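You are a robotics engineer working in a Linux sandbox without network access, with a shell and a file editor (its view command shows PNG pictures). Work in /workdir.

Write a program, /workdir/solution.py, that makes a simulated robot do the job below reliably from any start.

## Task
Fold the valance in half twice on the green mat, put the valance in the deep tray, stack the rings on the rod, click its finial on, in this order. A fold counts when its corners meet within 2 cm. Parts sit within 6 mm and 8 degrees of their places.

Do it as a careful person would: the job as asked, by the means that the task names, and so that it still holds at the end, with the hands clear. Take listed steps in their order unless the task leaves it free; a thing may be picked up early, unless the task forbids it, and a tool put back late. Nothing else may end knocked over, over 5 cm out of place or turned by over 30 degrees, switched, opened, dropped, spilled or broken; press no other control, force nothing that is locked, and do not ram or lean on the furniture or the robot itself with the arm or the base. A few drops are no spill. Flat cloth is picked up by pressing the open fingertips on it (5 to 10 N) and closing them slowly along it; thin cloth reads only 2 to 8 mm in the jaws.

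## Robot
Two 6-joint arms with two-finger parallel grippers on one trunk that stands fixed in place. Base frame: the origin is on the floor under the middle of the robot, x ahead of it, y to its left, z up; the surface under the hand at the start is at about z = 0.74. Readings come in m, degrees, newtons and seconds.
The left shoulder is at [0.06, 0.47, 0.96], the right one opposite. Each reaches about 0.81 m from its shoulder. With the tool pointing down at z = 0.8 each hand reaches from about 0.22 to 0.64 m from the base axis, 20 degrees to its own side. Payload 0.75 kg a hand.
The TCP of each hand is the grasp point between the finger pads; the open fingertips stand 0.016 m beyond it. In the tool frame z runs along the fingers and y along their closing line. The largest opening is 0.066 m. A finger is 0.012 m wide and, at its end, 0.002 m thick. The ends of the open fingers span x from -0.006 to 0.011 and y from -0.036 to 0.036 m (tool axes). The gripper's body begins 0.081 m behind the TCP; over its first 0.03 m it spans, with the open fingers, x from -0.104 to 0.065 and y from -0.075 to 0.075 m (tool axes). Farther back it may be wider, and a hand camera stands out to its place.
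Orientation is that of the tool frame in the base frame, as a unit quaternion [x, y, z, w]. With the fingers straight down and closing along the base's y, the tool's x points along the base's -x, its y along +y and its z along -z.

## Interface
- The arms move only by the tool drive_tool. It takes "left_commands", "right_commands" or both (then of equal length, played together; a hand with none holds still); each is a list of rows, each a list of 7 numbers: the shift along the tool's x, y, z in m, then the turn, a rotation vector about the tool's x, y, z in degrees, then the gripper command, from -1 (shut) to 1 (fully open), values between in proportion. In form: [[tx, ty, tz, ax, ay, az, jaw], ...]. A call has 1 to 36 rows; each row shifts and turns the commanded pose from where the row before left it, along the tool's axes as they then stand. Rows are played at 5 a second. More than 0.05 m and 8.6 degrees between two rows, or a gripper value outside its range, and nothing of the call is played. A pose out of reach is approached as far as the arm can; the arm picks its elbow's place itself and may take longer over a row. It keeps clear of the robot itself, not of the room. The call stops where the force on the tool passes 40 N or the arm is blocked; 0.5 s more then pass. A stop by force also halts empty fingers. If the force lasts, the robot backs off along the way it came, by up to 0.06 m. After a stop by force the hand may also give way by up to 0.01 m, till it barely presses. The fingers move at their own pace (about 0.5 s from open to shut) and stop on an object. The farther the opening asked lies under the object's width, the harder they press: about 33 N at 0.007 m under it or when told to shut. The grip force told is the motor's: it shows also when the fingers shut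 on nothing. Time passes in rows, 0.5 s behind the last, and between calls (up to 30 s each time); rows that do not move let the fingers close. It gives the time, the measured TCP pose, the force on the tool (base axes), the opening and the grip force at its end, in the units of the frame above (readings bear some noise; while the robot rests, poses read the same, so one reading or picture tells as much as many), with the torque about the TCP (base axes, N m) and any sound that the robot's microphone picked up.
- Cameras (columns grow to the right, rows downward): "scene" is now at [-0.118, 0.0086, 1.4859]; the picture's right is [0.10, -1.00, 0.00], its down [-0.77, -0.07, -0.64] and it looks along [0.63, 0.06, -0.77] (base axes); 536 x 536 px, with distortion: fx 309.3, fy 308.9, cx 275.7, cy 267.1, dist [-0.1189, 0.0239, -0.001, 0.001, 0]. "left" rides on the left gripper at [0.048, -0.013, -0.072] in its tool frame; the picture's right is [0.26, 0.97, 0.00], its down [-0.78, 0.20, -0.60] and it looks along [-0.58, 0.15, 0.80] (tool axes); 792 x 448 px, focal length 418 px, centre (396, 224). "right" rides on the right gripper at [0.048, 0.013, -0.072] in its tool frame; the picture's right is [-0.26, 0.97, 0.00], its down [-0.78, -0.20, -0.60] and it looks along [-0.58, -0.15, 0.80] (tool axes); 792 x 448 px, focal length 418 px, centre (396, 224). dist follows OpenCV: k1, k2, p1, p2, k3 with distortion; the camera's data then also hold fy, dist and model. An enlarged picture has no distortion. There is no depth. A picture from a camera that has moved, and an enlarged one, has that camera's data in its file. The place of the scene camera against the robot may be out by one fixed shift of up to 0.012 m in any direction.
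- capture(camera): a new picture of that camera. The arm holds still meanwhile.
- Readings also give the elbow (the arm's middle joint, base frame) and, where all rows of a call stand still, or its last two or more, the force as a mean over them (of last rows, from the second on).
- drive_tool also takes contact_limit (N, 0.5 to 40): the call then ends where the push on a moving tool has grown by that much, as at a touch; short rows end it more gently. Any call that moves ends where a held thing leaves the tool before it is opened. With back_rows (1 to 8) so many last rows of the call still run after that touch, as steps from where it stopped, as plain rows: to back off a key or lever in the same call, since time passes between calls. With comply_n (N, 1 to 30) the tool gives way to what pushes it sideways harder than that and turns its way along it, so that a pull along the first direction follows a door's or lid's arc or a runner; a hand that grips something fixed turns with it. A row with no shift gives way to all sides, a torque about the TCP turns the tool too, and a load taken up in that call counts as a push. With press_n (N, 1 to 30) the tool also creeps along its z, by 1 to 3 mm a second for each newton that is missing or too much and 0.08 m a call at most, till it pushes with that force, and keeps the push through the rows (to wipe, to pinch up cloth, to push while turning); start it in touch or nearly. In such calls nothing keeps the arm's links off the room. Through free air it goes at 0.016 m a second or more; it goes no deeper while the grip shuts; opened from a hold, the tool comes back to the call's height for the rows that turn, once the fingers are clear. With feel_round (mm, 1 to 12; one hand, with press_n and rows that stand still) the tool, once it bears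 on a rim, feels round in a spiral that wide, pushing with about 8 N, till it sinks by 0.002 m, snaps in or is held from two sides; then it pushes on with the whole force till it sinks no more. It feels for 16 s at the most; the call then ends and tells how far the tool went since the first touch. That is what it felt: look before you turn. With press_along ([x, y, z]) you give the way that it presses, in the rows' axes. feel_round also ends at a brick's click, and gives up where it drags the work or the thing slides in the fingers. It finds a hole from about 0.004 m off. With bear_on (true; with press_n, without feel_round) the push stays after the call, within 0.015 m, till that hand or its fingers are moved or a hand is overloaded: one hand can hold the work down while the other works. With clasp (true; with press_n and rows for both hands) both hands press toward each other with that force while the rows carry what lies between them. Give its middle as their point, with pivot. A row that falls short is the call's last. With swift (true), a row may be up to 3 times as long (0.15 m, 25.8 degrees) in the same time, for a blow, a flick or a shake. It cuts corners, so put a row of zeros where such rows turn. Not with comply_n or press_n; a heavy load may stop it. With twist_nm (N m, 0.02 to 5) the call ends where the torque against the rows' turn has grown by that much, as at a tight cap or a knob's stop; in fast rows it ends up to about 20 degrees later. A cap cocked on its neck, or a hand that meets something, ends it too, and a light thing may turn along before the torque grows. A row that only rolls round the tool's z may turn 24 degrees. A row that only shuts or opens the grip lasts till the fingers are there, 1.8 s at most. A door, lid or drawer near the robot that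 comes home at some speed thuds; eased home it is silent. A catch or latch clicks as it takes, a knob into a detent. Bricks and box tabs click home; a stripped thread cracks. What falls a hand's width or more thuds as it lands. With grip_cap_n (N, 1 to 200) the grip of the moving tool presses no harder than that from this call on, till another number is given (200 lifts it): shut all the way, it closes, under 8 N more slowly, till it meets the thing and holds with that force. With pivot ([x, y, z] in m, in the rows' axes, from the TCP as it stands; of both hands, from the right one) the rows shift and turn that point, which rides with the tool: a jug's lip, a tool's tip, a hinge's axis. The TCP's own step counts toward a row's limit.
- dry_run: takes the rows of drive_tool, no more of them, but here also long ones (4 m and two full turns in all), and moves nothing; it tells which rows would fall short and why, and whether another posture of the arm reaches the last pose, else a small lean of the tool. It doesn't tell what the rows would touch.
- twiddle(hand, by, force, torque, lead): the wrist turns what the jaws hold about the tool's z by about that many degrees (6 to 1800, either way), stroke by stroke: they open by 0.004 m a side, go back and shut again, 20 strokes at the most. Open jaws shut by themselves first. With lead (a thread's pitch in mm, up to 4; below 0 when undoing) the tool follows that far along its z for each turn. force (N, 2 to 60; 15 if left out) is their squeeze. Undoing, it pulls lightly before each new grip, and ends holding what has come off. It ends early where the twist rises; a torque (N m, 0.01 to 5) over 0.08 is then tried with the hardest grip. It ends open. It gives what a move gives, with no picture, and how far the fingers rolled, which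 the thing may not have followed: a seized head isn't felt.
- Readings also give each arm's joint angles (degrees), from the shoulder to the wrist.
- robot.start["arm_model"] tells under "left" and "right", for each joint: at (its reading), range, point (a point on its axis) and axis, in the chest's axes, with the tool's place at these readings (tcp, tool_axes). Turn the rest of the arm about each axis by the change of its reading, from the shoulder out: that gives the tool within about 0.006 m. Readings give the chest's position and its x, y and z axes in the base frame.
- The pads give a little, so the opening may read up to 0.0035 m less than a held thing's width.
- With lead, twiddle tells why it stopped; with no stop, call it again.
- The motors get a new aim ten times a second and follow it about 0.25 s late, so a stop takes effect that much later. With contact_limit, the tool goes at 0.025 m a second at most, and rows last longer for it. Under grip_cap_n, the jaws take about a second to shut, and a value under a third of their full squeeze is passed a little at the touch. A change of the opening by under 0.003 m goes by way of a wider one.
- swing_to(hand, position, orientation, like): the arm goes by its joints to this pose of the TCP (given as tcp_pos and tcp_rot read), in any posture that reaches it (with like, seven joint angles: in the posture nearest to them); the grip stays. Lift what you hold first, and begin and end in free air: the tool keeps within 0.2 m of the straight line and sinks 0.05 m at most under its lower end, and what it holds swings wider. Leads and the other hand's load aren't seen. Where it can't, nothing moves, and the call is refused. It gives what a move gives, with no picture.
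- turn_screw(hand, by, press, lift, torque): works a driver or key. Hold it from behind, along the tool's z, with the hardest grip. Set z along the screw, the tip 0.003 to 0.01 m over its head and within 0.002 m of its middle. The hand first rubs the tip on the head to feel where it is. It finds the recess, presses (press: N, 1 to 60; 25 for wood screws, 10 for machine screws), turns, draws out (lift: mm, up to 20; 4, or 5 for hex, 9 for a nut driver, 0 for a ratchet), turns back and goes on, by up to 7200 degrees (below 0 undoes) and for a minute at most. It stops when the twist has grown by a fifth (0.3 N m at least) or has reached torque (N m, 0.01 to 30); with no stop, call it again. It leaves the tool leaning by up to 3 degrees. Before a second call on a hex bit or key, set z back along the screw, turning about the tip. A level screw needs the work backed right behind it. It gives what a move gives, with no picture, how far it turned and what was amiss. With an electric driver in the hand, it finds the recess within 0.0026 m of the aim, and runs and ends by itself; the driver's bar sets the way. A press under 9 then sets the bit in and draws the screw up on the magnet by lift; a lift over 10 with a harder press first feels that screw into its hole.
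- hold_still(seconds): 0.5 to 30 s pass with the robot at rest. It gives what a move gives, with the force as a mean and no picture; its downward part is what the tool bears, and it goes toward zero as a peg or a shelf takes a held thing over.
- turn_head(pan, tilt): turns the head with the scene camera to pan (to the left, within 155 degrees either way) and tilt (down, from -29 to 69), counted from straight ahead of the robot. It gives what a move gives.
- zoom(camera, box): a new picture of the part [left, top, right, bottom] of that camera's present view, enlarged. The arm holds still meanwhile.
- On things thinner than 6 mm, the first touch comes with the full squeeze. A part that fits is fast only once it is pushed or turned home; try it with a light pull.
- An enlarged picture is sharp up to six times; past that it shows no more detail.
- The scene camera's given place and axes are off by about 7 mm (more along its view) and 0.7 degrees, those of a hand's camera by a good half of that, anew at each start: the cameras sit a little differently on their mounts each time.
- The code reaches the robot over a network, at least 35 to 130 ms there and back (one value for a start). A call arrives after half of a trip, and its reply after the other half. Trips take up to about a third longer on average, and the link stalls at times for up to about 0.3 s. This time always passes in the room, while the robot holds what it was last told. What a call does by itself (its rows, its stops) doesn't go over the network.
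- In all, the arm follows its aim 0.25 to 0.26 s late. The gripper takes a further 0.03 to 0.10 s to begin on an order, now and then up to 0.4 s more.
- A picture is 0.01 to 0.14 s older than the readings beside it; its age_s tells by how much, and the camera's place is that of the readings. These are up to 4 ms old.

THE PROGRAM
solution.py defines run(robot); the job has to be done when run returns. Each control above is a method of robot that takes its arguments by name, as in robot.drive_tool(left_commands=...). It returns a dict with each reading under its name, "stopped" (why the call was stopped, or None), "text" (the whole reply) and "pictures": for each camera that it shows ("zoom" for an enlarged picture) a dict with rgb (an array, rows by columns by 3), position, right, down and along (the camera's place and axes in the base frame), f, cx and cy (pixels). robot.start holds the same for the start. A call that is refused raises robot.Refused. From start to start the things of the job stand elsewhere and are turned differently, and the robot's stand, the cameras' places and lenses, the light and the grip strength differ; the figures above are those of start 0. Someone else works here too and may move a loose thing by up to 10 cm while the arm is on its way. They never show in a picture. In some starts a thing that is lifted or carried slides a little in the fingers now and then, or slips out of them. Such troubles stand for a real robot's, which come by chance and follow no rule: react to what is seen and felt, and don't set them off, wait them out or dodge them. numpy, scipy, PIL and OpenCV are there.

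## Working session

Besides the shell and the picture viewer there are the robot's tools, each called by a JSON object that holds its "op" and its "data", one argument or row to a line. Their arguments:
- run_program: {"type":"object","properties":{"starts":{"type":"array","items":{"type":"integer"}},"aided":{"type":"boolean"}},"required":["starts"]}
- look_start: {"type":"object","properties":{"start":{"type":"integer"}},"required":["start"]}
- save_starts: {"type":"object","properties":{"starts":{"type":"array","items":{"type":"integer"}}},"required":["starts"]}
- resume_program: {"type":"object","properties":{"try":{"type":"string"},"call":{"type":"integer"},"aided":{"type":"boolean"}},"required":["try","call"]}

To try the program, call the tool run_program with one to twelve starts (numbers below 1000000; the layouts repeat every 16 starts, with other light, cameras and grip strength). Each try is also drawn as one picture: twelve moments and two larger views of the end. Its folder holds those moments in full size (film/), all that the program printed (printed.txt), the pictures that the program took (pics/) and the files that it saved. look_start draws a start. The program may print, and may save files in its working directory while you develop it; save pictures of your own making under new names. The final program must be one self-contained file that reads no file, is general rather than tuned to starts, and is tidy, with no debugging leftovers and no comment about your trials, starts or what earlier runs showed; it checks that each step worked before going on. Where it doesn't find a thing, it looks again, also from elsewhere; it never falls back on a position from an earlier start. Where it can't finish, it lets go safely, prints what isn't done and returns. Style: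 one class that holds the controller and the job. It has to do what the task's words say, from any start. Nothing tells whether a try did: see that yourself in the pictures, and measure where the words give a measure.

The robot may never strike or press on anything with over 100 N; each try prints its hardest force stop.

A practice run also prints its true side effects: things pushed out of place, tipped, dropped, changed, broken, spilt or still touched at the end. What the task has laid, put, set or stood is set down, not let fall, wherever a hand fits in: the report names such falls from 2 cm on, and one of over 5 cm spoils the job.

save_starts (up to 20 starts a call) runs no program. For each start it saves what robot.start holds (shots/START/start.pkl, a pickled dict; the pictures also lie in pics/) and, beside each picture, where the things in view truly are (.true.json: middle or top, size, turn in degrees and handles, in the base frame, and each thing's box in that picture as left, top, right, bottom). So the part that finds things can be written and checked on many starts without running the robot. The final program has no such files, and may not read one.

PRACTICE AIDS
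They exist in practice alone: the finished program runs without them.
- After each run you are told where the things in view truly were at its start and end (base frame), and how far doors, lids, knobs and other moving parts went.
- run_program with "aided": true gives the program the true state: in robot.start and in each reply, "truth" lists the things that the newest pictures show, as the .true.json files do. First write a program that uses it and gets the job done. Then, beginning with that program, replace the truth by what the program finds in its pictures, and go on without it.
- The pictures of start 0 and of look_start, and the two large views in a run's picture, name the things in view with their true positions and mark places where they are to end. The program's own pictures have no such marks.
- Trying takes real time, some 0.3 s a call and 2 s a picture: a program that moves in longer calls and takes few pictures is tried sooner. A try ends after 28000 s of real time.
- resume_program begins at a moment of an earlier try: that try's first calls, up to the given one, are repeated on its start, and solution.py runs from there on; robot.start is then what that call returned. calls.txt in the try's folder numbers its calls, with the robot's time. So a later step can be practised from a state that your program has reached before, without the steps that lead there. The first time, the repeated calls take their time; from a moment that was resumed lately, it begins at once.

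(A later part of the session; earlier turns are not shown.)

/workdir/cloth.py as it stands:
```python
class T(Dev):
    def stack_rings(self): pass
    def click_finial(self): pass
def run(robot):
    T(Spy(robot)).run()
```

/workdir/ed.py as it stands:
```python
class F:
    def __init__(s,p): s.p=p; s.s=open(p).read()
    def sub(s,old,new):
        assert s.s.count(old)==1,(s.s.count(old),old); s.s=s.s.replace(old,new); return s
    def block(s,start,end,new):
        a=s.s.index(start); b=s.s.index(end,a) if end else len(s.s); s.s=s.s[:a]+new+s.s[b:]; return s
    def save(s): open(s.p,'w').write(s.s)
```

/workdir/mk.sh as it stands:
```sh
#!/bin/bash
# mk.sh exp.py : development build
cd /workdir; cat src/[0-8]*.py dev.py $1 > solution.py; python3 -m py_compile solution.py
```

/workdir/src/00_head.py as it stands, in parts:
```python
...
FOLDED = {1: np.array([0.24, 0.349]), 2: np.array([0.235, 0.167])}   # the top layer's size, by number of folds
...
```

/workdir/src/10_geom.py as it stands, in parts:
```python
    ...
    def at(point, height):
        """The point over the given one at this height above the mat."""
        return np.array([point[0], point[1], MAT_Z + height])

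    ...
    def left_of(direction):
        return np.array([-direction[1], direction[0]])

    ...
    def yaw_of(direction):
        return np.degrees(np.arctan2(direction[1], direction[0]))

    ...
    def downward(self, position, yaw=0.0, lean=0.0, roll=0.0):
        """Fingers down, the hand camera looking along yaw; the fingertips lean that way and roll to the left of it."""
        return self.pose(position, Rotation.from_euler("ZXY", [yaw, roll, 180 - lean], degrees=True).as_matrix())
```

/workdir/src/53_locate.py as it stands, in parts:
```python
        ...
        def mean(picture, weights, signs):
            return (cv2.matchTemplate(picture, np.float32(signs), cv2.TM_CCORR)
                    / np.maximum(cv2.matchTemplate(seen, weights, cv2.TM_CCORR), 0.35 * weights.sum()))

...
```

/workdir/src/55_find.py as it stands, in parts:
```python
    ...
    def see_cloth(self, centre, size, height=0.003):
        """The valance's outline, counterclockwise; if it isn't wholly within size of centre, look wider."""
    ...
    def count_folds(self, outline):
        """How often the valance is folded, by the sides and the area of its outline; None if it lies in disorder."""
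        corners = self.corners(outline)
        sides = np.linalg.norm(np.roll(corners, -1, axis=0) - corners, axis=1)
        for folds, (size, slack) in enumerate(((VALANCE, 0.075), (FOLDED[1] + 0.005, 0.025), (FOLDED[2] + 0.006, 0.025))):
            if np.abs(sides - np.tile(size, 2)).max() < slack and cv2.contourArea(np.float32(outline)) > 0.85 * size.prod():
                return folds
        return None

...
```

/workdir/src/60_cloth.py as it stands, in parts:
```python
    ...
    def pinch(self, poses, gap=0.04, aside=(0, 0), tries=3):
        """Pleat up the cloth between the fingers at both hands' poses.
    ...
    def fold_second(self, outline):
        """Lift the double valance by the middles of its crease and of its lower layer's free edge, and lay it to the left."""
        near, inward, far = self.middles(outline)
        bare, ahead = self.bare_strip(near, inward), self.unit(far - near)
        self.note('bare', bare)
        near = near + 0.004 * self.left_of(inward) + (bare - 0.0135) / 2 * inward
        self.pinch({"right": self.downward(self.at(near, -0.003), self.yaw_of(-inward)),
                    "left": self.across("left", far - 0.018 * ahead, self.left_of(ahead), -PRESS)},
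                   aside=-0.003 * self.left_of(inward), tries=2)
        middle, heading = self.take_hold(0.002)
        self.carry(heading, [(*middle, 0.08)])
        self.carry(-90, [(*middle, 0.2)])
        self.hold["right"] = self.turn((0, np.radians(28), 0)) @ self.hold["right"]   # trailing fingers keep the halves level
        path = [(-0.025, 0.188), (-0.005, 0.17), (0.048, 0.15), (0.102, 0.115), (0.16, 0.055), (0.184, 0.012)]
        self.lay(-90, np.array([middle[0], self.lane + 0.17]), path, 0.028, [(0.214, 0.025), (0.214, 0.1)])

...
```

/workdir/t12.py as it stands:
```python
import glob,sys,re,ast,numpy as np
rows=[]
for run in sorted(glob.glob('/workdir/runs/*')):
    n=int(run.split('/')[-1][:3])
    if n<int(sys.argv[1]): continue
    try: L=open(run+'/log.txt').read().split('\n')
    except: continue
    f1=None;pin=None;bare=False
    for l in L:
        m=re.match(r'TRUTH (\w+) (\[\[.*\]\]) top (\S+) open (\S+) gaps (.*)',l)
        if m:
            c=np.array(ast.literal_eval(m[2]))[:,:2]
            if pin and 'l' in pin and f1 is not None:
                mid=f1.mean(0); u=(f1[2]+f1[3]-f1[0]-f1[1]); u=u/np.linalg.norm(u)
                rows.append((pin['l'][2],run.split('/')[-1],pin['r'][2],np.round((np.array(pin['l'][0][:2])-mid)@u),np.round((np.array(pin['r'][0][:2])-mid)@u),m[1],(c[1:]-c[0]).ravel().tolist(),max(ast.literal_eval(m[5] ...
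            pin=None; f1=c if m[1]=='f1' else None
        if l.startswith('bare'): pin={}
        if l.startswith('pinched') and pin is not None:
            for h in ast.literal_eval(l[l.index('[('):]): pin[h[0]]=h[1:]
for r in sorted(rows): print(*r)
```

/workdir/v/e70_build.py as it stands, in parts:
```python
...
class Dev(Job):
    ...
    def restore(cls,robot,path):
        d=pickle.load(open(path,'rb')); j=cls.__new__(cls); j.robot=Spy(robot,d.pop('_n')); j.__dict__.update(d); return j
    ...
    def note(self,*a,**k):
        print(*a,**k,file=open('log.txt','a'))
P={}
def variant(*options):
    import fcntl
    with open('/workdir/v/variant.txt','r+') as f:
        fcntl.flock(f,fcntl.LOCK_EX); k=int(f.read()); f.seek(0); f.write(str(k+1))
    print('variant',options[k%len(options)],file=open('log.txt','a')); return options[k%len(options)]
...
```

```bash
cd /workdir && cat > t14.py <<'E'
import glob,re,ast,sys,numpy as np
R=[]
for f in sorted(glob.glob('/workdir/runs/*/log.txt')):
    if int(f.split('/')[-2][:3])<int(sys.argv[1]): continue
    L=open(f).read().split('\n'); c=None
    for i,l in enumerate(L):
        m=re.match(r'TRUTH (\w+) (\[\[.*\]\]) top (\S+)',l)
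        if m and m[1]=='f1' and L[i+1].startswith('corners'): c=np.array(ast.literal_eval(m[2]))[:,:2]; k=np.array(ast.literal_eval(L[i+1][8:])); top=m[3]
        if l.startswith('pinched') and "[('r'" in l and "('l'" in l and c is not None:
            r=ast.literal_eval(l[l.index('[('):])
            nx=[re.match(r'TRUTH (\w+) (\[\[.*\]\]) top (\S+) open (\S+) gaps (.*)',x) for x in L[i:] if x.startswith('TRUTH f2')]
            d=np.array(ast.literal_eval(nx[0][2]))[:,:2] if nx else None
            u=(c[2]-c[1])/np.linalg.norm(c[2]-c[1]); v=np.array([u[1],-u[0]]); m=c[1:3].mean(0)
            Lf=np.array(r[1][1][:2]); far=k[1:3].mean(0)
            R.append((r[1][3],f.split('/')[-2].replace('start',''),'F',r[1][2],'z',r[1][1][2],'L-far %3.0f %3.0f'%((Lf-far)@v,(Lf-far)@u),'L-m %3.0f %3.0f'%((Lf-m)@v,(Lf-m)@u),'yaw %3.0f'%np.degrees(np.arctan2(-u[0],u[1])),top,None if d is None else (d[2]-d[0]).tolist(),None if d is None else max(ast.literal_eval(nx[-1][5]))))
for r in sorted(R): print(*r)
E
python3 t14.py 90
```

```text
2.1 090_417 F 4.1 z 2.0 L-far -20  -4 L-m 219  -7 yaw  -0 0.755 [0, 8] 14
2.1 091_417 F 2.3 z 3.0 L-far -21  -2 L-m 218  -6 yaw  -0 0.755 None None
2.1 099_425 F 4.8 z 3.0 L-far -23  -6 L-m 216  -7 yaw  -1 0.754 [7, 15] 16
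2.1 119_471 F 2.9 z 3.0 L-far -23  -4 L-m 216  -7 yaw   0 0.754 [1, 8] 15
2.2 090_413 F 5.5 z 2.0 L-far -21  -2 L-m 218  -6 yaw   0 0.755 [0, 4] 10
2.2 090_421 F 8.0 z 2.0 L-far -20  -5 L-m 218  -8 yaw   0 0.755 [8, 13] 14
2.2 090_422 F 4.8 z 3.0 L-far -21  -4 L-m 217  -5 yaw  -1 0.755 [4, 10] 11
2.2 099_429 F 3.9 z 2.0 L-far -21  -5 L-m 218  -7 yaw  -0 0.754 [4, 8] 11
2.2 099_432 F 2.8 z 2.0 L-far -23  -6 L-m 215  -8 yaw  -1 0.755 [2, 10] 11
2.2 099_433 F 3.3 z 3.0 L-far -22  -4 L-m 215  -3 yaw  -2 0.755 [6, 6] 14
2.2 099_435 F 2.9 z 3.0 L-far -20  -4 L-m 217  -3 yaw  -1 0.755 [7, 11] 14
2.2 109_440 F 4.9 z 2.0 L-far -22  -4 L-m 217  -9 yaw  -0 0.754 [-12, -6] 21
2.2 109_445 F 5.2 z 3.0 L-far -18  -3 L-m 220  -7 yaw  -1 0.755 [1, 12] 13
2.2 113_440 F 8.6 z 3.0 L-far -22  -4 L-m 217  -9 yaw  -0 0.754 [4, 20] 24
2.2 115_440 F 5.3 z 3.0 L-far -24  -2 L-m 216  -7 yaw  -0 0.754 [1, 10] 12
2.2 119_460 F 8.4 z 2.0 L-far -22  -6 L-m 218  -8 yaw   0 0.754 [0, 10] 19
2.2 119_463 F 4.4 z 3.0 L-far -20  -3 L-m 218  -6 yaw   0 0.755 [3, 11] 15
2.2 119_465 F 7.1 z 2.0 L-far -20  -4 L-m 218  -8 yaw  -0 0.755 [1, 12] 14
2.2 119_467 F 4.8 z 3.0 L-far -20  -6 L-m 218  -8 yaw  -5 0.755 [4, 10] 14
2.2 119_468 F 3.8 z 2.0 L-far -21  -7 L-m 219  -4 yaw  -1 0.764 [3, 9] 14
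2.2 119_470 F 3.6 z 3.0 L-far -21  -3 L-m 217  -5 yaw  -1 0.755 [3, 9] 14
2.2 122_470 F 4.5 z 3.0 L-far -20  -9 L-m 218 -12 yaw  -0 0.754 [-4, 8] 14
2.3 090_418 F 6.8 z 2.0 L-far -22  -6 L-m 215  -6 yaw  -0 0.754 [6, 3] 12
2.3 090_419 F 5.1 z 2.0 L-far -19  -5 L-m 220  -8 yaw  -0 0.755 [9, 15] 13
2.3 093_417 F 7.7 z 2.0 L-far -20  -3 L-m 219  -7 yaw  -0 0.755 None None
2.3 096_417 F 5.5 z 2.0 L-far -21  -3 L-m 218  -7 yaw  -0 0.755 None None
2.3 099_428 F 5.8 z 2.0 L-far -20  -5 L-m 218  -8 yaw  -1 0.754 [4, 16] 17
2.3 099_430 F 4.6 z 3.0 L-far -20  -5 L-m 217  -5 yaw  -1 0.756 [3, 9] 13
2.3 099_434 F 3.9 z 2.0 L-far -20  -4 L-m 217  -6 yaw  -1 0.755 [5, 8] 17
2.3 109_436 F 4.6 z 3.0 L-far -25  -4 L-m 217  -5 yaw  -1 0.753 [-3, 3] 13
2.3 109_439 F 6.1 z 3.0 L-far -20  -4 L-m 217  -6 yaw  -0 0.754 [4, 13] 15
2.3 109_443 F 4.8 z 3.0 L-far -19  -4 L-m 220  -7 yaw  -1 0.755 [5, 9] 13
2.3 119_461 F 8.8 z 2.0 L-far -18  -4 L-m 220  -7 yaw  -0 0.755 [4, 10] 14
2.3 119_464 F 4.7 z 3.0 L-far -20  -5 L-m 217  -9 yaw  -0 0.755 [4, 7] 11
2.3 119_466 F 6.2 z 2.0 L-far -18  -6 L-m 218  -8 yaw  -2 0.755 [3, 8] 12
2.3 119_469 F 2.4 z 2.0 L-far -21  -2 L-m 216  -5 yaw  -2 0.755 [-4, -5] 17
2.3 122_461 F 2.5 z 3.0 L-far -20  -9 L-m 218 -12 yaw  -0 0.755 [-10, 19] 21
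2.4 090_415 F 7.5 z 2.0 L-far -19  -6 L-m 217 -10 yaw  -0 0.756 [1, 9] 16
2.4 109_442 F 3.7 z 2.0 L-far -22  -1 L-m 216  -4 yaw   0 0.755 None None
2.4 109_446 F 4.9 z 2.0 L-far -20  -5 L-m 218  -8 yaw  -0 0.755 [1, 9] 16
2.5 090_420 F 3.5 z 3.0 L-far -23  -4 L-m 216  -6 yaw   0 0.755 [8, 14] 16
2.6 099_424 F 4.8 z 3.0 L-far -18  -4 L-m 218  -6 yaw  -7 0.756 [-1, 10] 18
2.9 090_412 F 4.0 z 3.0 L-far -18  -4 L-m 211 -24 yaw   3 0.756 [5, 7] 31
2.9 090_423 F 4.8 z 3.0 L-far -21  -5 L-m 217  -6 yaw  -0 0.755 [3, 11] 12
2.9 111_442 F 3.6 z 2.0 L-far -22  -2 L-m 216  -5 yaw   0 0.755 [-3, 10] 12
3.0 119_462 F 5.0 z 3.0 L-far -18  -4 L-m 219  -7 yaw  -1 0.756 [2, 11] 13
3.2 109_444 F 5.0 z 3.0 L-far -22  -4 L-m 216  -5 yaw  -0 0.756 [-8, -8] 17
3.2 112_444 F 1.3 z 4.0 L-far -22  -4 L-m 216  -5 yaw  -0 0.756 [-4, -1] 21
3.2 117_444 F 4.6 z 3.0 L-far -21  -6 L-m 217  -5 yaw  -0 0.755 [12, 10] 17
3.8 099_431 F 3.0 z 2.0 L-far -18  -2 L-m 218  -6 yaw  -4 0.756 [3, 11] 12
3.8 109_441 F 5.2 z 2.0 L-far -22  -5 L-m 216 -10 yaw   0 0.756 [4, 12] 13
4.4 099_426 F 4.6 z 3.0 L-far -18  -2 L-m 217  -3 yaw  -3 0.756 [4, 20] 36
4.5 094_416 F 5.4 z 3.0 L-far -18  -4 L-m 220  -8 yaw  -0 0.755 None None
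4.8 109_438 F 0.9 z 4.0 L-far -17  -3 L-m 221  -7 yaw  -1 0.756 [-7, 12] 17
4.8 109_447 F 6.3 z 3.0 L-far -16  -2 L-m 219  -8 yaw   1 0.756 [-16, 11] 21
4.9 114_444 F 6.5 z 3.0 L-far -22  -4 L-m 217  -5 yaw  -0 0.756 None None
5.0 090_416 F 2.2 z 3.0 L-far -18  -4 L-m 220  -8 yaw  -0 0.755 [4, 15] 32
5.0 095_416 F 3.7 z 3.0 L-far -18  -4 L-m 220  -8 yaw  -0 0.755 None None
5.0 122_467 F 6.7 z 3.0 L-far -16 -10 L-m 223 -12 yaw  -2 0.755 [-8, -10] 17
5.4 122_462 F 4.8 z 3.0 L-far -17  -8 L-m 220 -11 yaw   0 0.756 [-18, 9] 22
5.6 122_465 F 5.2 z 3.0 L-far -22  -8 L-m 215 -10 yaw  -1 0.756 None None
6.0 116_442 F 6.2 z 2.0 L-far -20  -2 L-m 218  -5 yaw   0 0.755 [7, 6] 10
6.6 122_469 F 5.9 z 3.0 L-far -20  -8 L-m 218 -13 yaw  -3 0.755 [-30, -2] 30
7.5 092_416 F 5.3 z 3.0 L-far -17  -4 L-m 221  -8 yaw  -0 0.755 None None
10.3 090_414 F 3.2 z 3.0 L-far -20  -6 L-m 217  -7 yaw  -1 0.754 [8, 6] 15
```

```bash
cd /workdir && python3 - <<'E'
from ed import F
f=F('src/60_cloth.py')
f.sub("far - 0.018 * ahead","far - P.get('inset', 0.018) * ahead")
f.save()
E
cat > e71.py <<'E'
def run(robot):
    s,v=variant(*[(s,{'inset':0.024}) for s in ('109_start447','109_start438','099_start426','122_start467','122_start462','122_start469','122_start465','109_start444')]); P.update(v)
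    j=Dev.restore(robot,f'/workdir/runs/{s}/ck_dressed1.pkl')
    o=j.see_cloth((0.4,j.lane),0.51)
    try: j.fold_second(o); j.see_cloth((0.4,j.lane+0.08),0.4)
    except Slipped: j.note('SLIP')
E
./mk.sh e71.py; echo -n 0 > v/variant.txt; for s in 109_start447 109_start438 099_start426 122_start467 122_start462 122_start469 122_start465 109_start444; do echo $s $(grep "CHECKPOINT dressed1" runs/$s/log.txt); done
```

```text
109_start447 CHECKPOINT dressed1 call 72 t 113.3
109_start438 CHECKPOINT dressed1 call 75 t 111.0
099_start426 CHECKPOINT dressed1 call 68 t 104.1
122_start467 CHECKPOINT dressed1 call 65 t 108.0
122_start462 CHECKPOINT dressed1 call 58 t 100.8
122_start469 CHECKPOINT dressed1 call 78 t 110.5
122_start465 CHECKPOINT dressed1 call 58 t 89.1
109_start444 CHECKPOINT dressed1 call 65 t 104.5
```

{"op": "resume_program", "data": {
  "try": "109_start447",
  "call": 72,
  "aided": true
}}

```text
start 447: the program ran to its end; ended at 151 s after 14 calls; force stops 0; side effects: none; picture: runs/123_start447/film.png
truly, at the start (base frame, m): valance middle [0.415, 0.013, 0.746], its own corners [[0.36, -0.01, 0.742], [0.313, -0.233, 0.745], [0.407, 0.04, 0.755], [0.532, 0.258, 0.742]], 60% lying open; green mat top [0.612, 0.019, 0.74], turned -90.0 degrees; order tray top [0.387, -0.39, 0.745], turned -88.0 degrees; curtain ring rod middle [0.521, 0.306, 0.785], turned -87.0 degrees; curtain ring middle [0.317, 0.298, 0.75], turned -21.0 degrees; curtain ring middle [0.247, 0.295, 0.75], turned -88.0 degrees; curtain ring middle [0.382, 0.31, 0.75], turned -12.0 degrees; curtain ring middle [0.48, 0.386, 0.745], turned -173.0 degrees; curtain ring middle [0.613, 0.345, 0.745], turned 119.0 degrees; ball finial middle [0.379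, 0.487, 0.755], turned -105.0 degrees; curtain ring tray middle [0.315, 0.333, 0.744], turned -88.0 degrees; deep tray middle [0.387, -0.39, 0.755], turned -88.0 degrees
truly, at the end (base frame, m): valance middle [0.382, 0.096, 0.745], its own corners [[0.261, 0.173, 0.741], [0.27, 0.176, 0.744], [0.266, 0.182, 0.746], [0.276, 0.178, 0.751]], 26% lying open; green mat top [0.612, 0.019, 0.74], turned -90.0 degrees; order tray top [0.387, -0.39, 0.745], turned -88.0 degrees; curtain ring rod middle [0.521, 0.306, 0.785], turned -87.0 degrees; curtain ring middle [0.317, 0.298, 0.75], turned -21.0 degrees; curtain ring middle [0.247, 0.295, 0.75], turned -88.0 degrees; curtain ring middle [0.382, 0.31, 0.75], turned -12.0 degrees; curtain ring middle [0.48, 0.386, 0.745], turned -173.0 degrees; curtain ring middle [0.613, 0.345, 0.745], turned 119.0 degrees; ball finial middle [0.379, 0.487, 0.755], turned -105.0 degrees; curtain ring tray middle [0.315, 0.333, 0.744], turned -88.0 degrees; deep tray middle [0.387, -0.39, 0.755], turned -88.0 degrees; bobbin case middle [0.35, -0.62, 0.747], turned -90.0 degrees; hem guide middle [0.275, -0.664, 0.748], turned -90.0 degrees; bobbin cover middle [0.445, -0.625, 0.758], turned -90.0 degrees; wound bobbin middle [0.35, -0.69, 0.746], turned -90.0 degrees
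```

{"op": "resume_program", "data": {
  "try": "109_start438",
  "call": 75,
  "aided": true
}}

```text
start 438: the program ran to its end; ended at 148 s after 14 calls; force stops 0; side effects: none; picture: runs/124_start438/film.png
truly, at the start (base frame, m): valance middle [0.484, 0.111, 0.746], its own corners [[0.429, 0.089, 0.742], [0.381, -0.135, 0.745], [0.475, 0.137, 0.754], [0.603, 0.355, 0.742]], 60% lying open; green mat top [0.662, 0.119, 0.74], turned -90.0 degrees; order tray top [0.496, -0.274, 0.745], turned -95.0 degrees; curtain ring rod middle [0.617, 0.416, 0.785], turned -116.0 degrees; curtain ring middle [0.311, 0.45, 0.75], turned -90.0 degrees; curtain ring middle [0.484, 0.541, 0.745], turned -103.0 degrees; curtain ring middle [0.311, 0.38, 0.75], turned -69.0 degrees; curtain ring middle [0.364, 0.548, 0.745], turned -85.0 degrees; curtain ring middle [0.575, 0.513, 0.745], turned 91.0 degrees; ball finial middle [0.436, 0.362, 0.76], turned -115.0 degrees; curtain ring tray middle [0.38, 0.414, 0.744], turned -90.0 degrees; deep tray middle [0.496, -0.274, 0.755], turned -95.0 degrees
truly, at the end (base frame, m): valance middle [0.4, 0.112, 0.745], its own corners [[0.278, 0.189, 0.741], [0.287, 0.194, 0.744], [0.282, 0.199, 0.747], [0.297, 0.197, 0.752]], 26% lying open; green mat top [0.662, 0.119, 0.74], turned -90.0 degrees; order tray top [0.496, -0.274, 0.745], turned -95.0 degrees; curtain ring rod middle [0.617, 0.416, 0.785], turned -116.0 degrees; curtain ring middle [0.311, 0.45, 0.75], turned -90.0 degrees; curtain ring middle [0.484, 0.541, 0.745], turned -103.0 degrees; curtain ring middle [0.311, 0.38, 0.75], turned -69.0 degrees; curtain ring middle [0.364, 0.548, 0.745], turned -85.0 degrees; curtain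 ring middle [0.575, 0.513, 0.745], turned 91.0 degrees; ball finial middle [0.436, 0.362, 0.76], turned -115.0 degrees; hem guide middle [0.325, -0.564, 0.748], turned -90.0 degrees; curtain ring tray middle [0.38, 0.414, 0.744], turned -90.0 degrees; bobbin case middle [0.4, -0.52, 0.747], turned -90.0 degrees; wound bobbin middle [0.4, -0.59, 0.746], turned -90.0 degrees; guide thumb nut middle [0.32, -0.655, 0.745], turned -90.0 degrees; bobbin cover middle [0.495, -0.525, 0.758], turned -90.0 degrees
```

{"op": "resume_program", "data": {
  "try": "099_start426",
  "call": 68,
  "aided": true
}}

```text
start 426: the program ran to its end; ended at 139 s after 17 calls; force stops 0; side effects: none; picture: runs/125_start426/film.png
truly, at the start (base frame, m): valance middle [0.433, 0.112, 0.746], its own corners [[0.379, 0.089, 0.742], [0.331, -0.134, 0.745], [0.425, 0.138, 0.754], [0.553, 0.355, 0.742]], 60% lying open; green mat top [0.612, 0.119, 0.74], turned -90.0 degrees; order tray top [0.423, -0.28, 0.745], turned -83.0 degrees; curtain ring rod middle [0.515, 0.41, 0.785], turned -90.0 degrees; curtain ring middle [0.393, 0.452, 0.75], turned -167.0 degrees; curtain ring middle [0.272, 0.369, 0.75], turned -84.0 degrees; curtain ring middle [0.336, 0.447, 0.75], turned -84.0 degrees; curtain ring middle [0.271, 0.567, 0.745], turned 139.0 degrees; curtain ring middle [0.544, 0.495, 0.745], turned -46.0 degrees; ball finial middle [0.446, 0.615, 0.755], turned -19.0 degrees; curtain ring tray middle [0.338, 0.412, 0.744], turned -84.0 degrees; deep tray middle [0.423, -0.28, 0.755], turned -83.0 degrees
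truly, at the end (base frame, m): valance middle [0.386, 0.108, 0.744], its own corners [[0.266, 0.187, 0.743], [0.272, 0.188, 0.744], [0.27, 0.19, 0.747], [0.276, 0.187, 0.749]], 26% lying open; green mat top [0.612, 0.119, 0.74], turned -90.0 degrees; order tray top [0.423, -0.28, 0.745], turned -83.0 degrees; curtain ring rod middle [0.515, 0.41, 0.785], turned -90.0 degrees; curtain ring middle [0.393, 0.452, 0.75], turned -167.0 degrees; curtain ring middle [0.272, 0.369, 0.75], turned -84.0 degrees; curtain ring middle [0.336, 0.447, 0.75], turned -84.0 degrees; curtain ring middle [0.271, 0.567, 0.745], turned 139.0 degrees; curtain ring middle [0.544, 0.495, 0.745], turned -46.0 degrees; ball finial middle [0.446, 0.615, 0.755], turned -19.0 degrees; curtain ring tray middle [0.338, 0.412, 0.744], turned -84.0 degrees; hem guide middle [0.275, -0.564, 0.748], turned -90.0 degrees; bobbin case middle [0.35, -0.52, 0.747], turned -90.0 degrees; wound bobbin middle [0.35, -0.59, 0.746], turned -90.0 degrees; bobbin cover middle [0.445, -0.525, 0.758], turned -90.0 degrees; guide thumb nut middle [0.27, -0.655, 0.745], turned -90.0 degrees
```

{"op": "resume_program", "data": {
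  "try": "122_start467",
  "call": 65,
  "aided": true
}}

```text
start 467: the program ran to its end; ended at 141 s after 14 calls; force stops 0; side effects: none; picture: runs/126_start467/film.png
truly, at the start (base frame, m): valance middle [0.434, 0.011, 0.746], its own corners [[0.379, -0.011, 0.742], [0.331, -0.235, 0.745], [0.425, 0.037, 0.754], [0.553, 0.255, 0.742]], 60% lying open; green mat top [0.612, 0.019, 0.74], turned -90.0 degrees; curtain ring rod middle [0.578, 0.329, 0.785], turned 2.0 degrees; curtain ring middle [0.475, 0.334, 0.745], turned -103.0 degrees; curtain ring middle [0.293, 0.354, 0.75], turned -135.0 degrees; curtain ring middle [0.377, 0.345, 0.75], turned 83.0 degrees; curtain ring middle [0.345, 0.507, 0.745], turned -121.0 degrees; curtain ring middle [0.486, 0.406, 0.745], turned -55.0 degrees; ball finial middle [0.347, 0.269, 0.76], turned -165.0 degrees; curtain ring tray middle [0.328, 0.318, 0.744], turned -85.0 degrees; deep tray middle [0.405, -0.377, 0.755], turned -94.0 degrees
truly, at the end (base frame, m): valance middle [0.39, 0.092, 0.744], its own corners [[0.269, 0.17, 0.741], [0.278, 0.176, 0.744], [0.274, 0.181, 0.747], [0.285, 0.176, 0.752]], 27% lying open; green mat top [0.612, 0.019, 0.74], turned -90.0 degrees; order tray top [0.405, -0.377, 0.745], turned -94.0 degrees; curtain ring rod middle [0.578, 0.329, 0.785], turned 2.0 degrees; curtain ring middle [0.475, 0.334, 0.745], turned -103.0 degrees; curtain ring middle [0.293, 0.354, 0.75], turned -135.0 degrees; curtain ring middle [0.377, 0.345, 0.75], turned 83.0 degrees; curtain ring middle [0.345, 0.507, 0.745], turned -121.0 degrees; curtain ring middle [0.486, 0.406, 0.745], turned -55.0 degrees; ball finial middle [0.347, 0.269, 0.76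], turned -165.0 degrees; curtain ring tray middle [0.328, 0.318, 0.744], turned -85.0 degrees; deep tray middle [0.405, -0.377, 0.755], turned -94.0 degrees; bobbin case middle [0.35, -0.62, 0.747], turned -90.0 degrees; hem guide middle [0.275, -0.664, 0.748], turned -90.0 degrees; bobbin cover middle [0.445, -0.625, 0.758], turned -90.0 degrees; wound bobbin middle [0.35, -0.69, 0.746], turned -90.0 degrees
```

{"op": "resume_program", "data": {
  "try": "122_start462",
  "call": 58,
  "aided": true
}}

```text
start 462: the program ran to its end; ended at 135 s after 14 calls; force stops 0; side effects: none; picture: runs/127_start462/film.png
truly, at the start (base frame, m): valance middle [0.434, 0.011, 0.746], its own corners [[0.379, -0.011, 0.742], [0.331, -0.235, 0.745], [0.425, 0.037, 0.754], [0.553, 0.255, 0.742]], 60% lying open; green mat top [0.612, 0.019, 0.74], turned -90.0 degrees; order tray top [0.446, -0.391, 0.745], turned -81.0 degrees; curtain ring rod middle [0.626, 0.327, 0.785], turned -22.0 degrees; curtain ring middle [0.261, 0.346, 0.75], turned -89.0 degrees; curtain ring middle [0.406, 0.343, 0.75], turned 44.0 degrees; curtain ring middle [0.512, 0.278, 0.745], turned -179.0 degrees; curtain ring middle [0.495, 0.364, 0.745], turned 14.0 degrees; curtain ring middle [0.397, 0.484, 0.745], turned -44.0 degrees; ball finial middle [0.253, 0.275, 0.76], turned 163.0 degrees; curtain ring tray middle [0.331, 0.313, 0.744], turned -89.0 degrees; deep tray middle [0.446, -0.391, 0.755], turned -81.0 degrees
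truly, at the end (base frame, m): valance middle [0.379, 0.096, 0.744], its own corners [[0.257, 0.173, 0.741], [0.267, 0.178, 0.744], [0.262, 0.182, 0.746], [0.27, 0.178, 0.751]], 27% lying open; green mat top [0.612, 0.019, 0.74], turned -90.0 degrees; order tray top [0.446, -0.391, 0.745], turned -81.0 degrees; curtain ring rod middle [0.626, 0.327, 0.785], turned -22.0 degrees; curtain ring middle [0.261, 0.346, 0.75], turned -89.0 degrees; curtain ring middle [0.406, 0.343, 0.75], turned 44.0 degrees; curtain ring middle [0.512, 0.278, 0.745], turned -179.0 degrees; curtain ring middle [0.495, 0.364, 0.745], turned 14.0 degrees; curtain ring middle [0.397, 0.484, 0.745], turned -44.0 degrees; ball finial middle [0.253, 0.275, 0.76], turned 163.0 degrees; curtain ring tray middle [0.331, 0.313, 0.744], turned -89.0 degrees; bobbin case middle [0.35, -0.62, 0.747], turned -90.0 degrees; deep tray middle [0.446, -0.391, 0.755], turned -81.0 degrees; hem guide middle [0.275, -0.664, 0.748], turned -90.0 degrees; bobbin cover middle [0.445, -0.625, 0.758], turned -90.0 degrees; wound bobbin middle [0.35, -0.69, 0.746], turned -90.0 degrees
```

{"op": "resume_program", "data": {
  "try": "122_start469",
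  "call": 78,
  "aided": true
}}

```text
start 469: the program ran to its end; ended at 146 s after 14 calls; force stops 0; side effects: none; picture: runs/128_start469/film.png
truly, at the start (base frame, m): valance middle [0.434, 0.012, 0.746], its own corners [[0.379, -0.011, 0.742], [0.331, -0.234, 0.745], [0.425, 0.038, 0.754], [0.553, 0.255, 0.742]], 60% lying open; green mat top [0.612, 0.019, 0.74], turned -90.0 degrees; order tray top [0.449, -0.379, 0.745], turned -82.0 degrees; curtain ring rod middle [0.546, 0.359, 0.785], turned -87.0 degrees; curtain ring middle [0.371, 0.455, 0.745], turned -76.0 degrees; curtain ring middle [0.284, 0.34, 0.75], turned -44.0 degrees; curtain ring middle [0.39, 0.335, 0.75], turned -100.0 degrees; curtain ring middle [0.304, 0.263, 0.75], turned -14.0 degrees; curtain ring middle [0.315, 0.565, 0.745], turned -18.0 degrees; ball finial middle [0.418, 0.263, 0.76], turned -94.0 degrees; curtain ring tray middle [0.349, 0.303, 0.744], turned -94.0 degrees
truly, at the end (base frame, m): valance middle [0.377, 0.094, 0.744], its own corners [[0.266, 0.187, 0.741], [0.265, 0.175, 0.744], [0.26, 0.179, 0.746], [0.259, 0.161, 0.749]], 27% lying open; green mat top [0.612, 0.019, 0.74], turned -90.0 degrees; order tray top [0.449, -0.379, 0.745], turned -82.0 degrees; curtain ring rod middle [0.546, 0.359, 0.785], turned -87.0 degrees; curtain ring middle [0.371, 0.455, 0.745], turned -76.0 degrees; curtain ring middle [0.284, 0.34, 0.75], turned -44.0 degrees; curtain ring middle [0.39, 0.335, 0.75], turned -100.0 degrees; curtain ring middle [0.304, 0.263, 0.75], turned -14.0 degrees; curtain ring middle [0.315, 0.565, 0.745], turned -18.0 degrees; ball finial middle [0.418, 0.263, 0.76], turned -94.0 degrees; curtain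 ring tray middle [0.349, 0.303, 0.744], turned -94.0 degrees; bobbin case middle [0.35, -0.62, 0.747], turned -90.0 degrees; hem guide middle [0.275, -0.664, 0.748], turned -90.0 degrees; deep tray middle [0.449, -0.379, 0.755], turned -82.0 degrees; bobbin cover middle [0.445, -0.625, 0.758], turned -90.0 degrees; wound bobbin middle [0.35, -0.69, 0.746], turned -90.0 degrees
```

```bash
cd /workdir; for r in runs/12[3-8]*; do echo == $r; grep -E "variant|pinched|TRUTH f2|TRUTH open|SLIP" $r/log.txt | cut -c1-200; done; python3 t12.py 123
```

```text
== runs/123_start447
variant ('109_start447', {'inset': 0.024})
pinched #78 t=128 [('r', [265.0, 39.0, 0.0], 6.2, 2.4, 15.4), ('l', [488.0, 28.0, 3.0], 6.6, 2.4, 5.7)]
TRUTH f2 [[264, 175, 1], [273, 178, 4], [269, 184, 6], [279, 180, 11]] top 0.768 open 0.26 gaps [10, 12, 11, 19, 7, 9]
== runs/124_start438
variant ('109_start438', {'inset': 0.024})
pinched #81 t=124 [('r', [281.0, 62.0, 2.0], 7.7, 2.4, 10.0), ('l', [503.0, 47.0, 2.0], 5.4, 2.0, 9.8)]
TRUTH f2 [[273, 193, 1], [282, 198, 4], [277, 203, 7], [292, 201, 12]] top 0.767 open 0.26 gaps [11, 16, 12, 23, 8, 13]
== runs/125_start426
variant ('099_start426', {'inset': 0.024})
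pinched #75 t=118 [('r', [265.0, 67.0, 2.0], 0.9, 2.4, 9.0), ('l', [486.0, 46.0, 4.0], 0.7, 2.4, 6.3)]
TRUTH f2 [[268, 190, 3], [274, 191, 4], [272, 193, 7], [278, 190, 9]] top 0.762 open 0.26 gaps [6, 7, 6, 12, 4, 6]
== runs/126_start467
variant ('122_start467', {'inset': 0.024})
pinched #71 t=122 [('r', [266.0, 49.0, 1.0], 3.8, 2.5, 8.9), ('l', [488.0, 33.0, 2.0], 4.3, 2.3, 7.8)]
TRUTH f2 [[266, 174, 1], [275, 180, 4], [271, 185, 7], [282, 180, 12]] top 0.764 open 0.27 gaps [11, 13, 13, 20, 7, 11]
== runs/127_start462
variant ('122_start462', {'inset': 0.024})
pinched #64 t=115 [('r', [264.0, 43.0, 0.0], 5.8, 2.4, 9.0), ('l', [486.0, 34.0, 3.0], 3.9, 2.4, 7.0)]
TRUTH f2 [[262, 176, 1], [272, 181, 4], [267, 185, 6], [275, 181, 11]] top 0.764 open 0.27 gaps [12, 10, 11, 17, 7, 8]
== runs/128_start469
variant ('122_start469', {'inset': 0.024})
pinched #84 t=122 [('r', [264.0, 51.0, 1.0], 4.6, 2.3, 9.5), ('l', [487.0, 33.0, 2.0], 7.5, 2.3, 9.1)]
TRUTH f2 [[275, 192, 1], [274, 180, 4], [269, 184, 6], [268, 166, 9]] top 0.757 open 0.27 gaps [12, 18, 11, 28, 7, 16]
2.0 124_start438 2.4 1.0 6.0 f2 [9, 5, 4, 10, 19, 8] 23
2.3 126_start467 2.5 2.0 8.0 f2 [9, 6, 5, 11, 16, 6] 20
2.3 128_start469 2.3 1.0 7.0 f2 [-1, -12, -6, -8, -7, -26] 28
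2.4 123_start447 2.4 -2.0 9.0 f2 [9, 3, 5, 9, 15, 5] 19
2.4 125_start426 2.4 -0.0 6.0 f2 [6, 1, 4, 3, 10, 0] 12
2.4 127_start462 2.4 -1.0 6.0 f2 [10, 5, 5, 9, 13, 5] 17
```

```bash
cd /workdir && python3 - <<'E'
from ed import F
f=F('src/60_cloth.py')
f.sub("far - P.get('inset', 0.018) * ahead","far")
f.sub('''        self.pinch({"right": self.downward(self.at(near, -0.003), self.yaw_of(-inward)),''','''        far = far - 0.002 * self.left_of(ahead) - 0.024 * ahead                        # clear of the crease's bulge
        self.pinch({"right": self.downward(self.at(near, -0.003), self.yaw_of(-inward)),''')
f.save()
import glob
for p in glob.glob('src/*.py'):
    if '(FOLDED[2] + 0.006, 0.025)' in open(p).read():
        f=F(p); f.sub('(FOLDED[2] + 0.006, 0.025)','(FOLDED[2] + 0.006, 0.04)'); f.save(); print(p)
E
./mk.sh cloth.py; diff -r src v/src_b; nproc; uptime
```

```text
src/55_find.py
diff -r src/55_find.py v/src_b/55_find.py
48c48
<         for folds, (size, slack) in enumerate(((VALANCE, 0.075), (FOLDED[1] + 0.005, 0.025), (FOLDED[2] + 0.006, 0.04))):
---
>         for folds, (size, slack) in enumerate(((VALANCE, 0.075), (FOLDED[1] + 0.005, 0.025), (FOLDED[2] + 0.006, 0.025))):
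diff -r src/60_cloth.py v/src_b/60_cloth.py
196d195
<         far = far - 0.002 * self.left_of(ahead) - 0.024 * ahead                        # clear of the crease's bulge
198c197
<                     "left": self.across("left", far, self.left_of(ahead), -PRESS)},
---
>                     "left": self.across("left", far - 0.018 * ahead, self.left_of(ahead), -PRESS)},
2
 12:00:46 up 18:05,  0 users,  load average: 0.23, 0.10, 0.03
```

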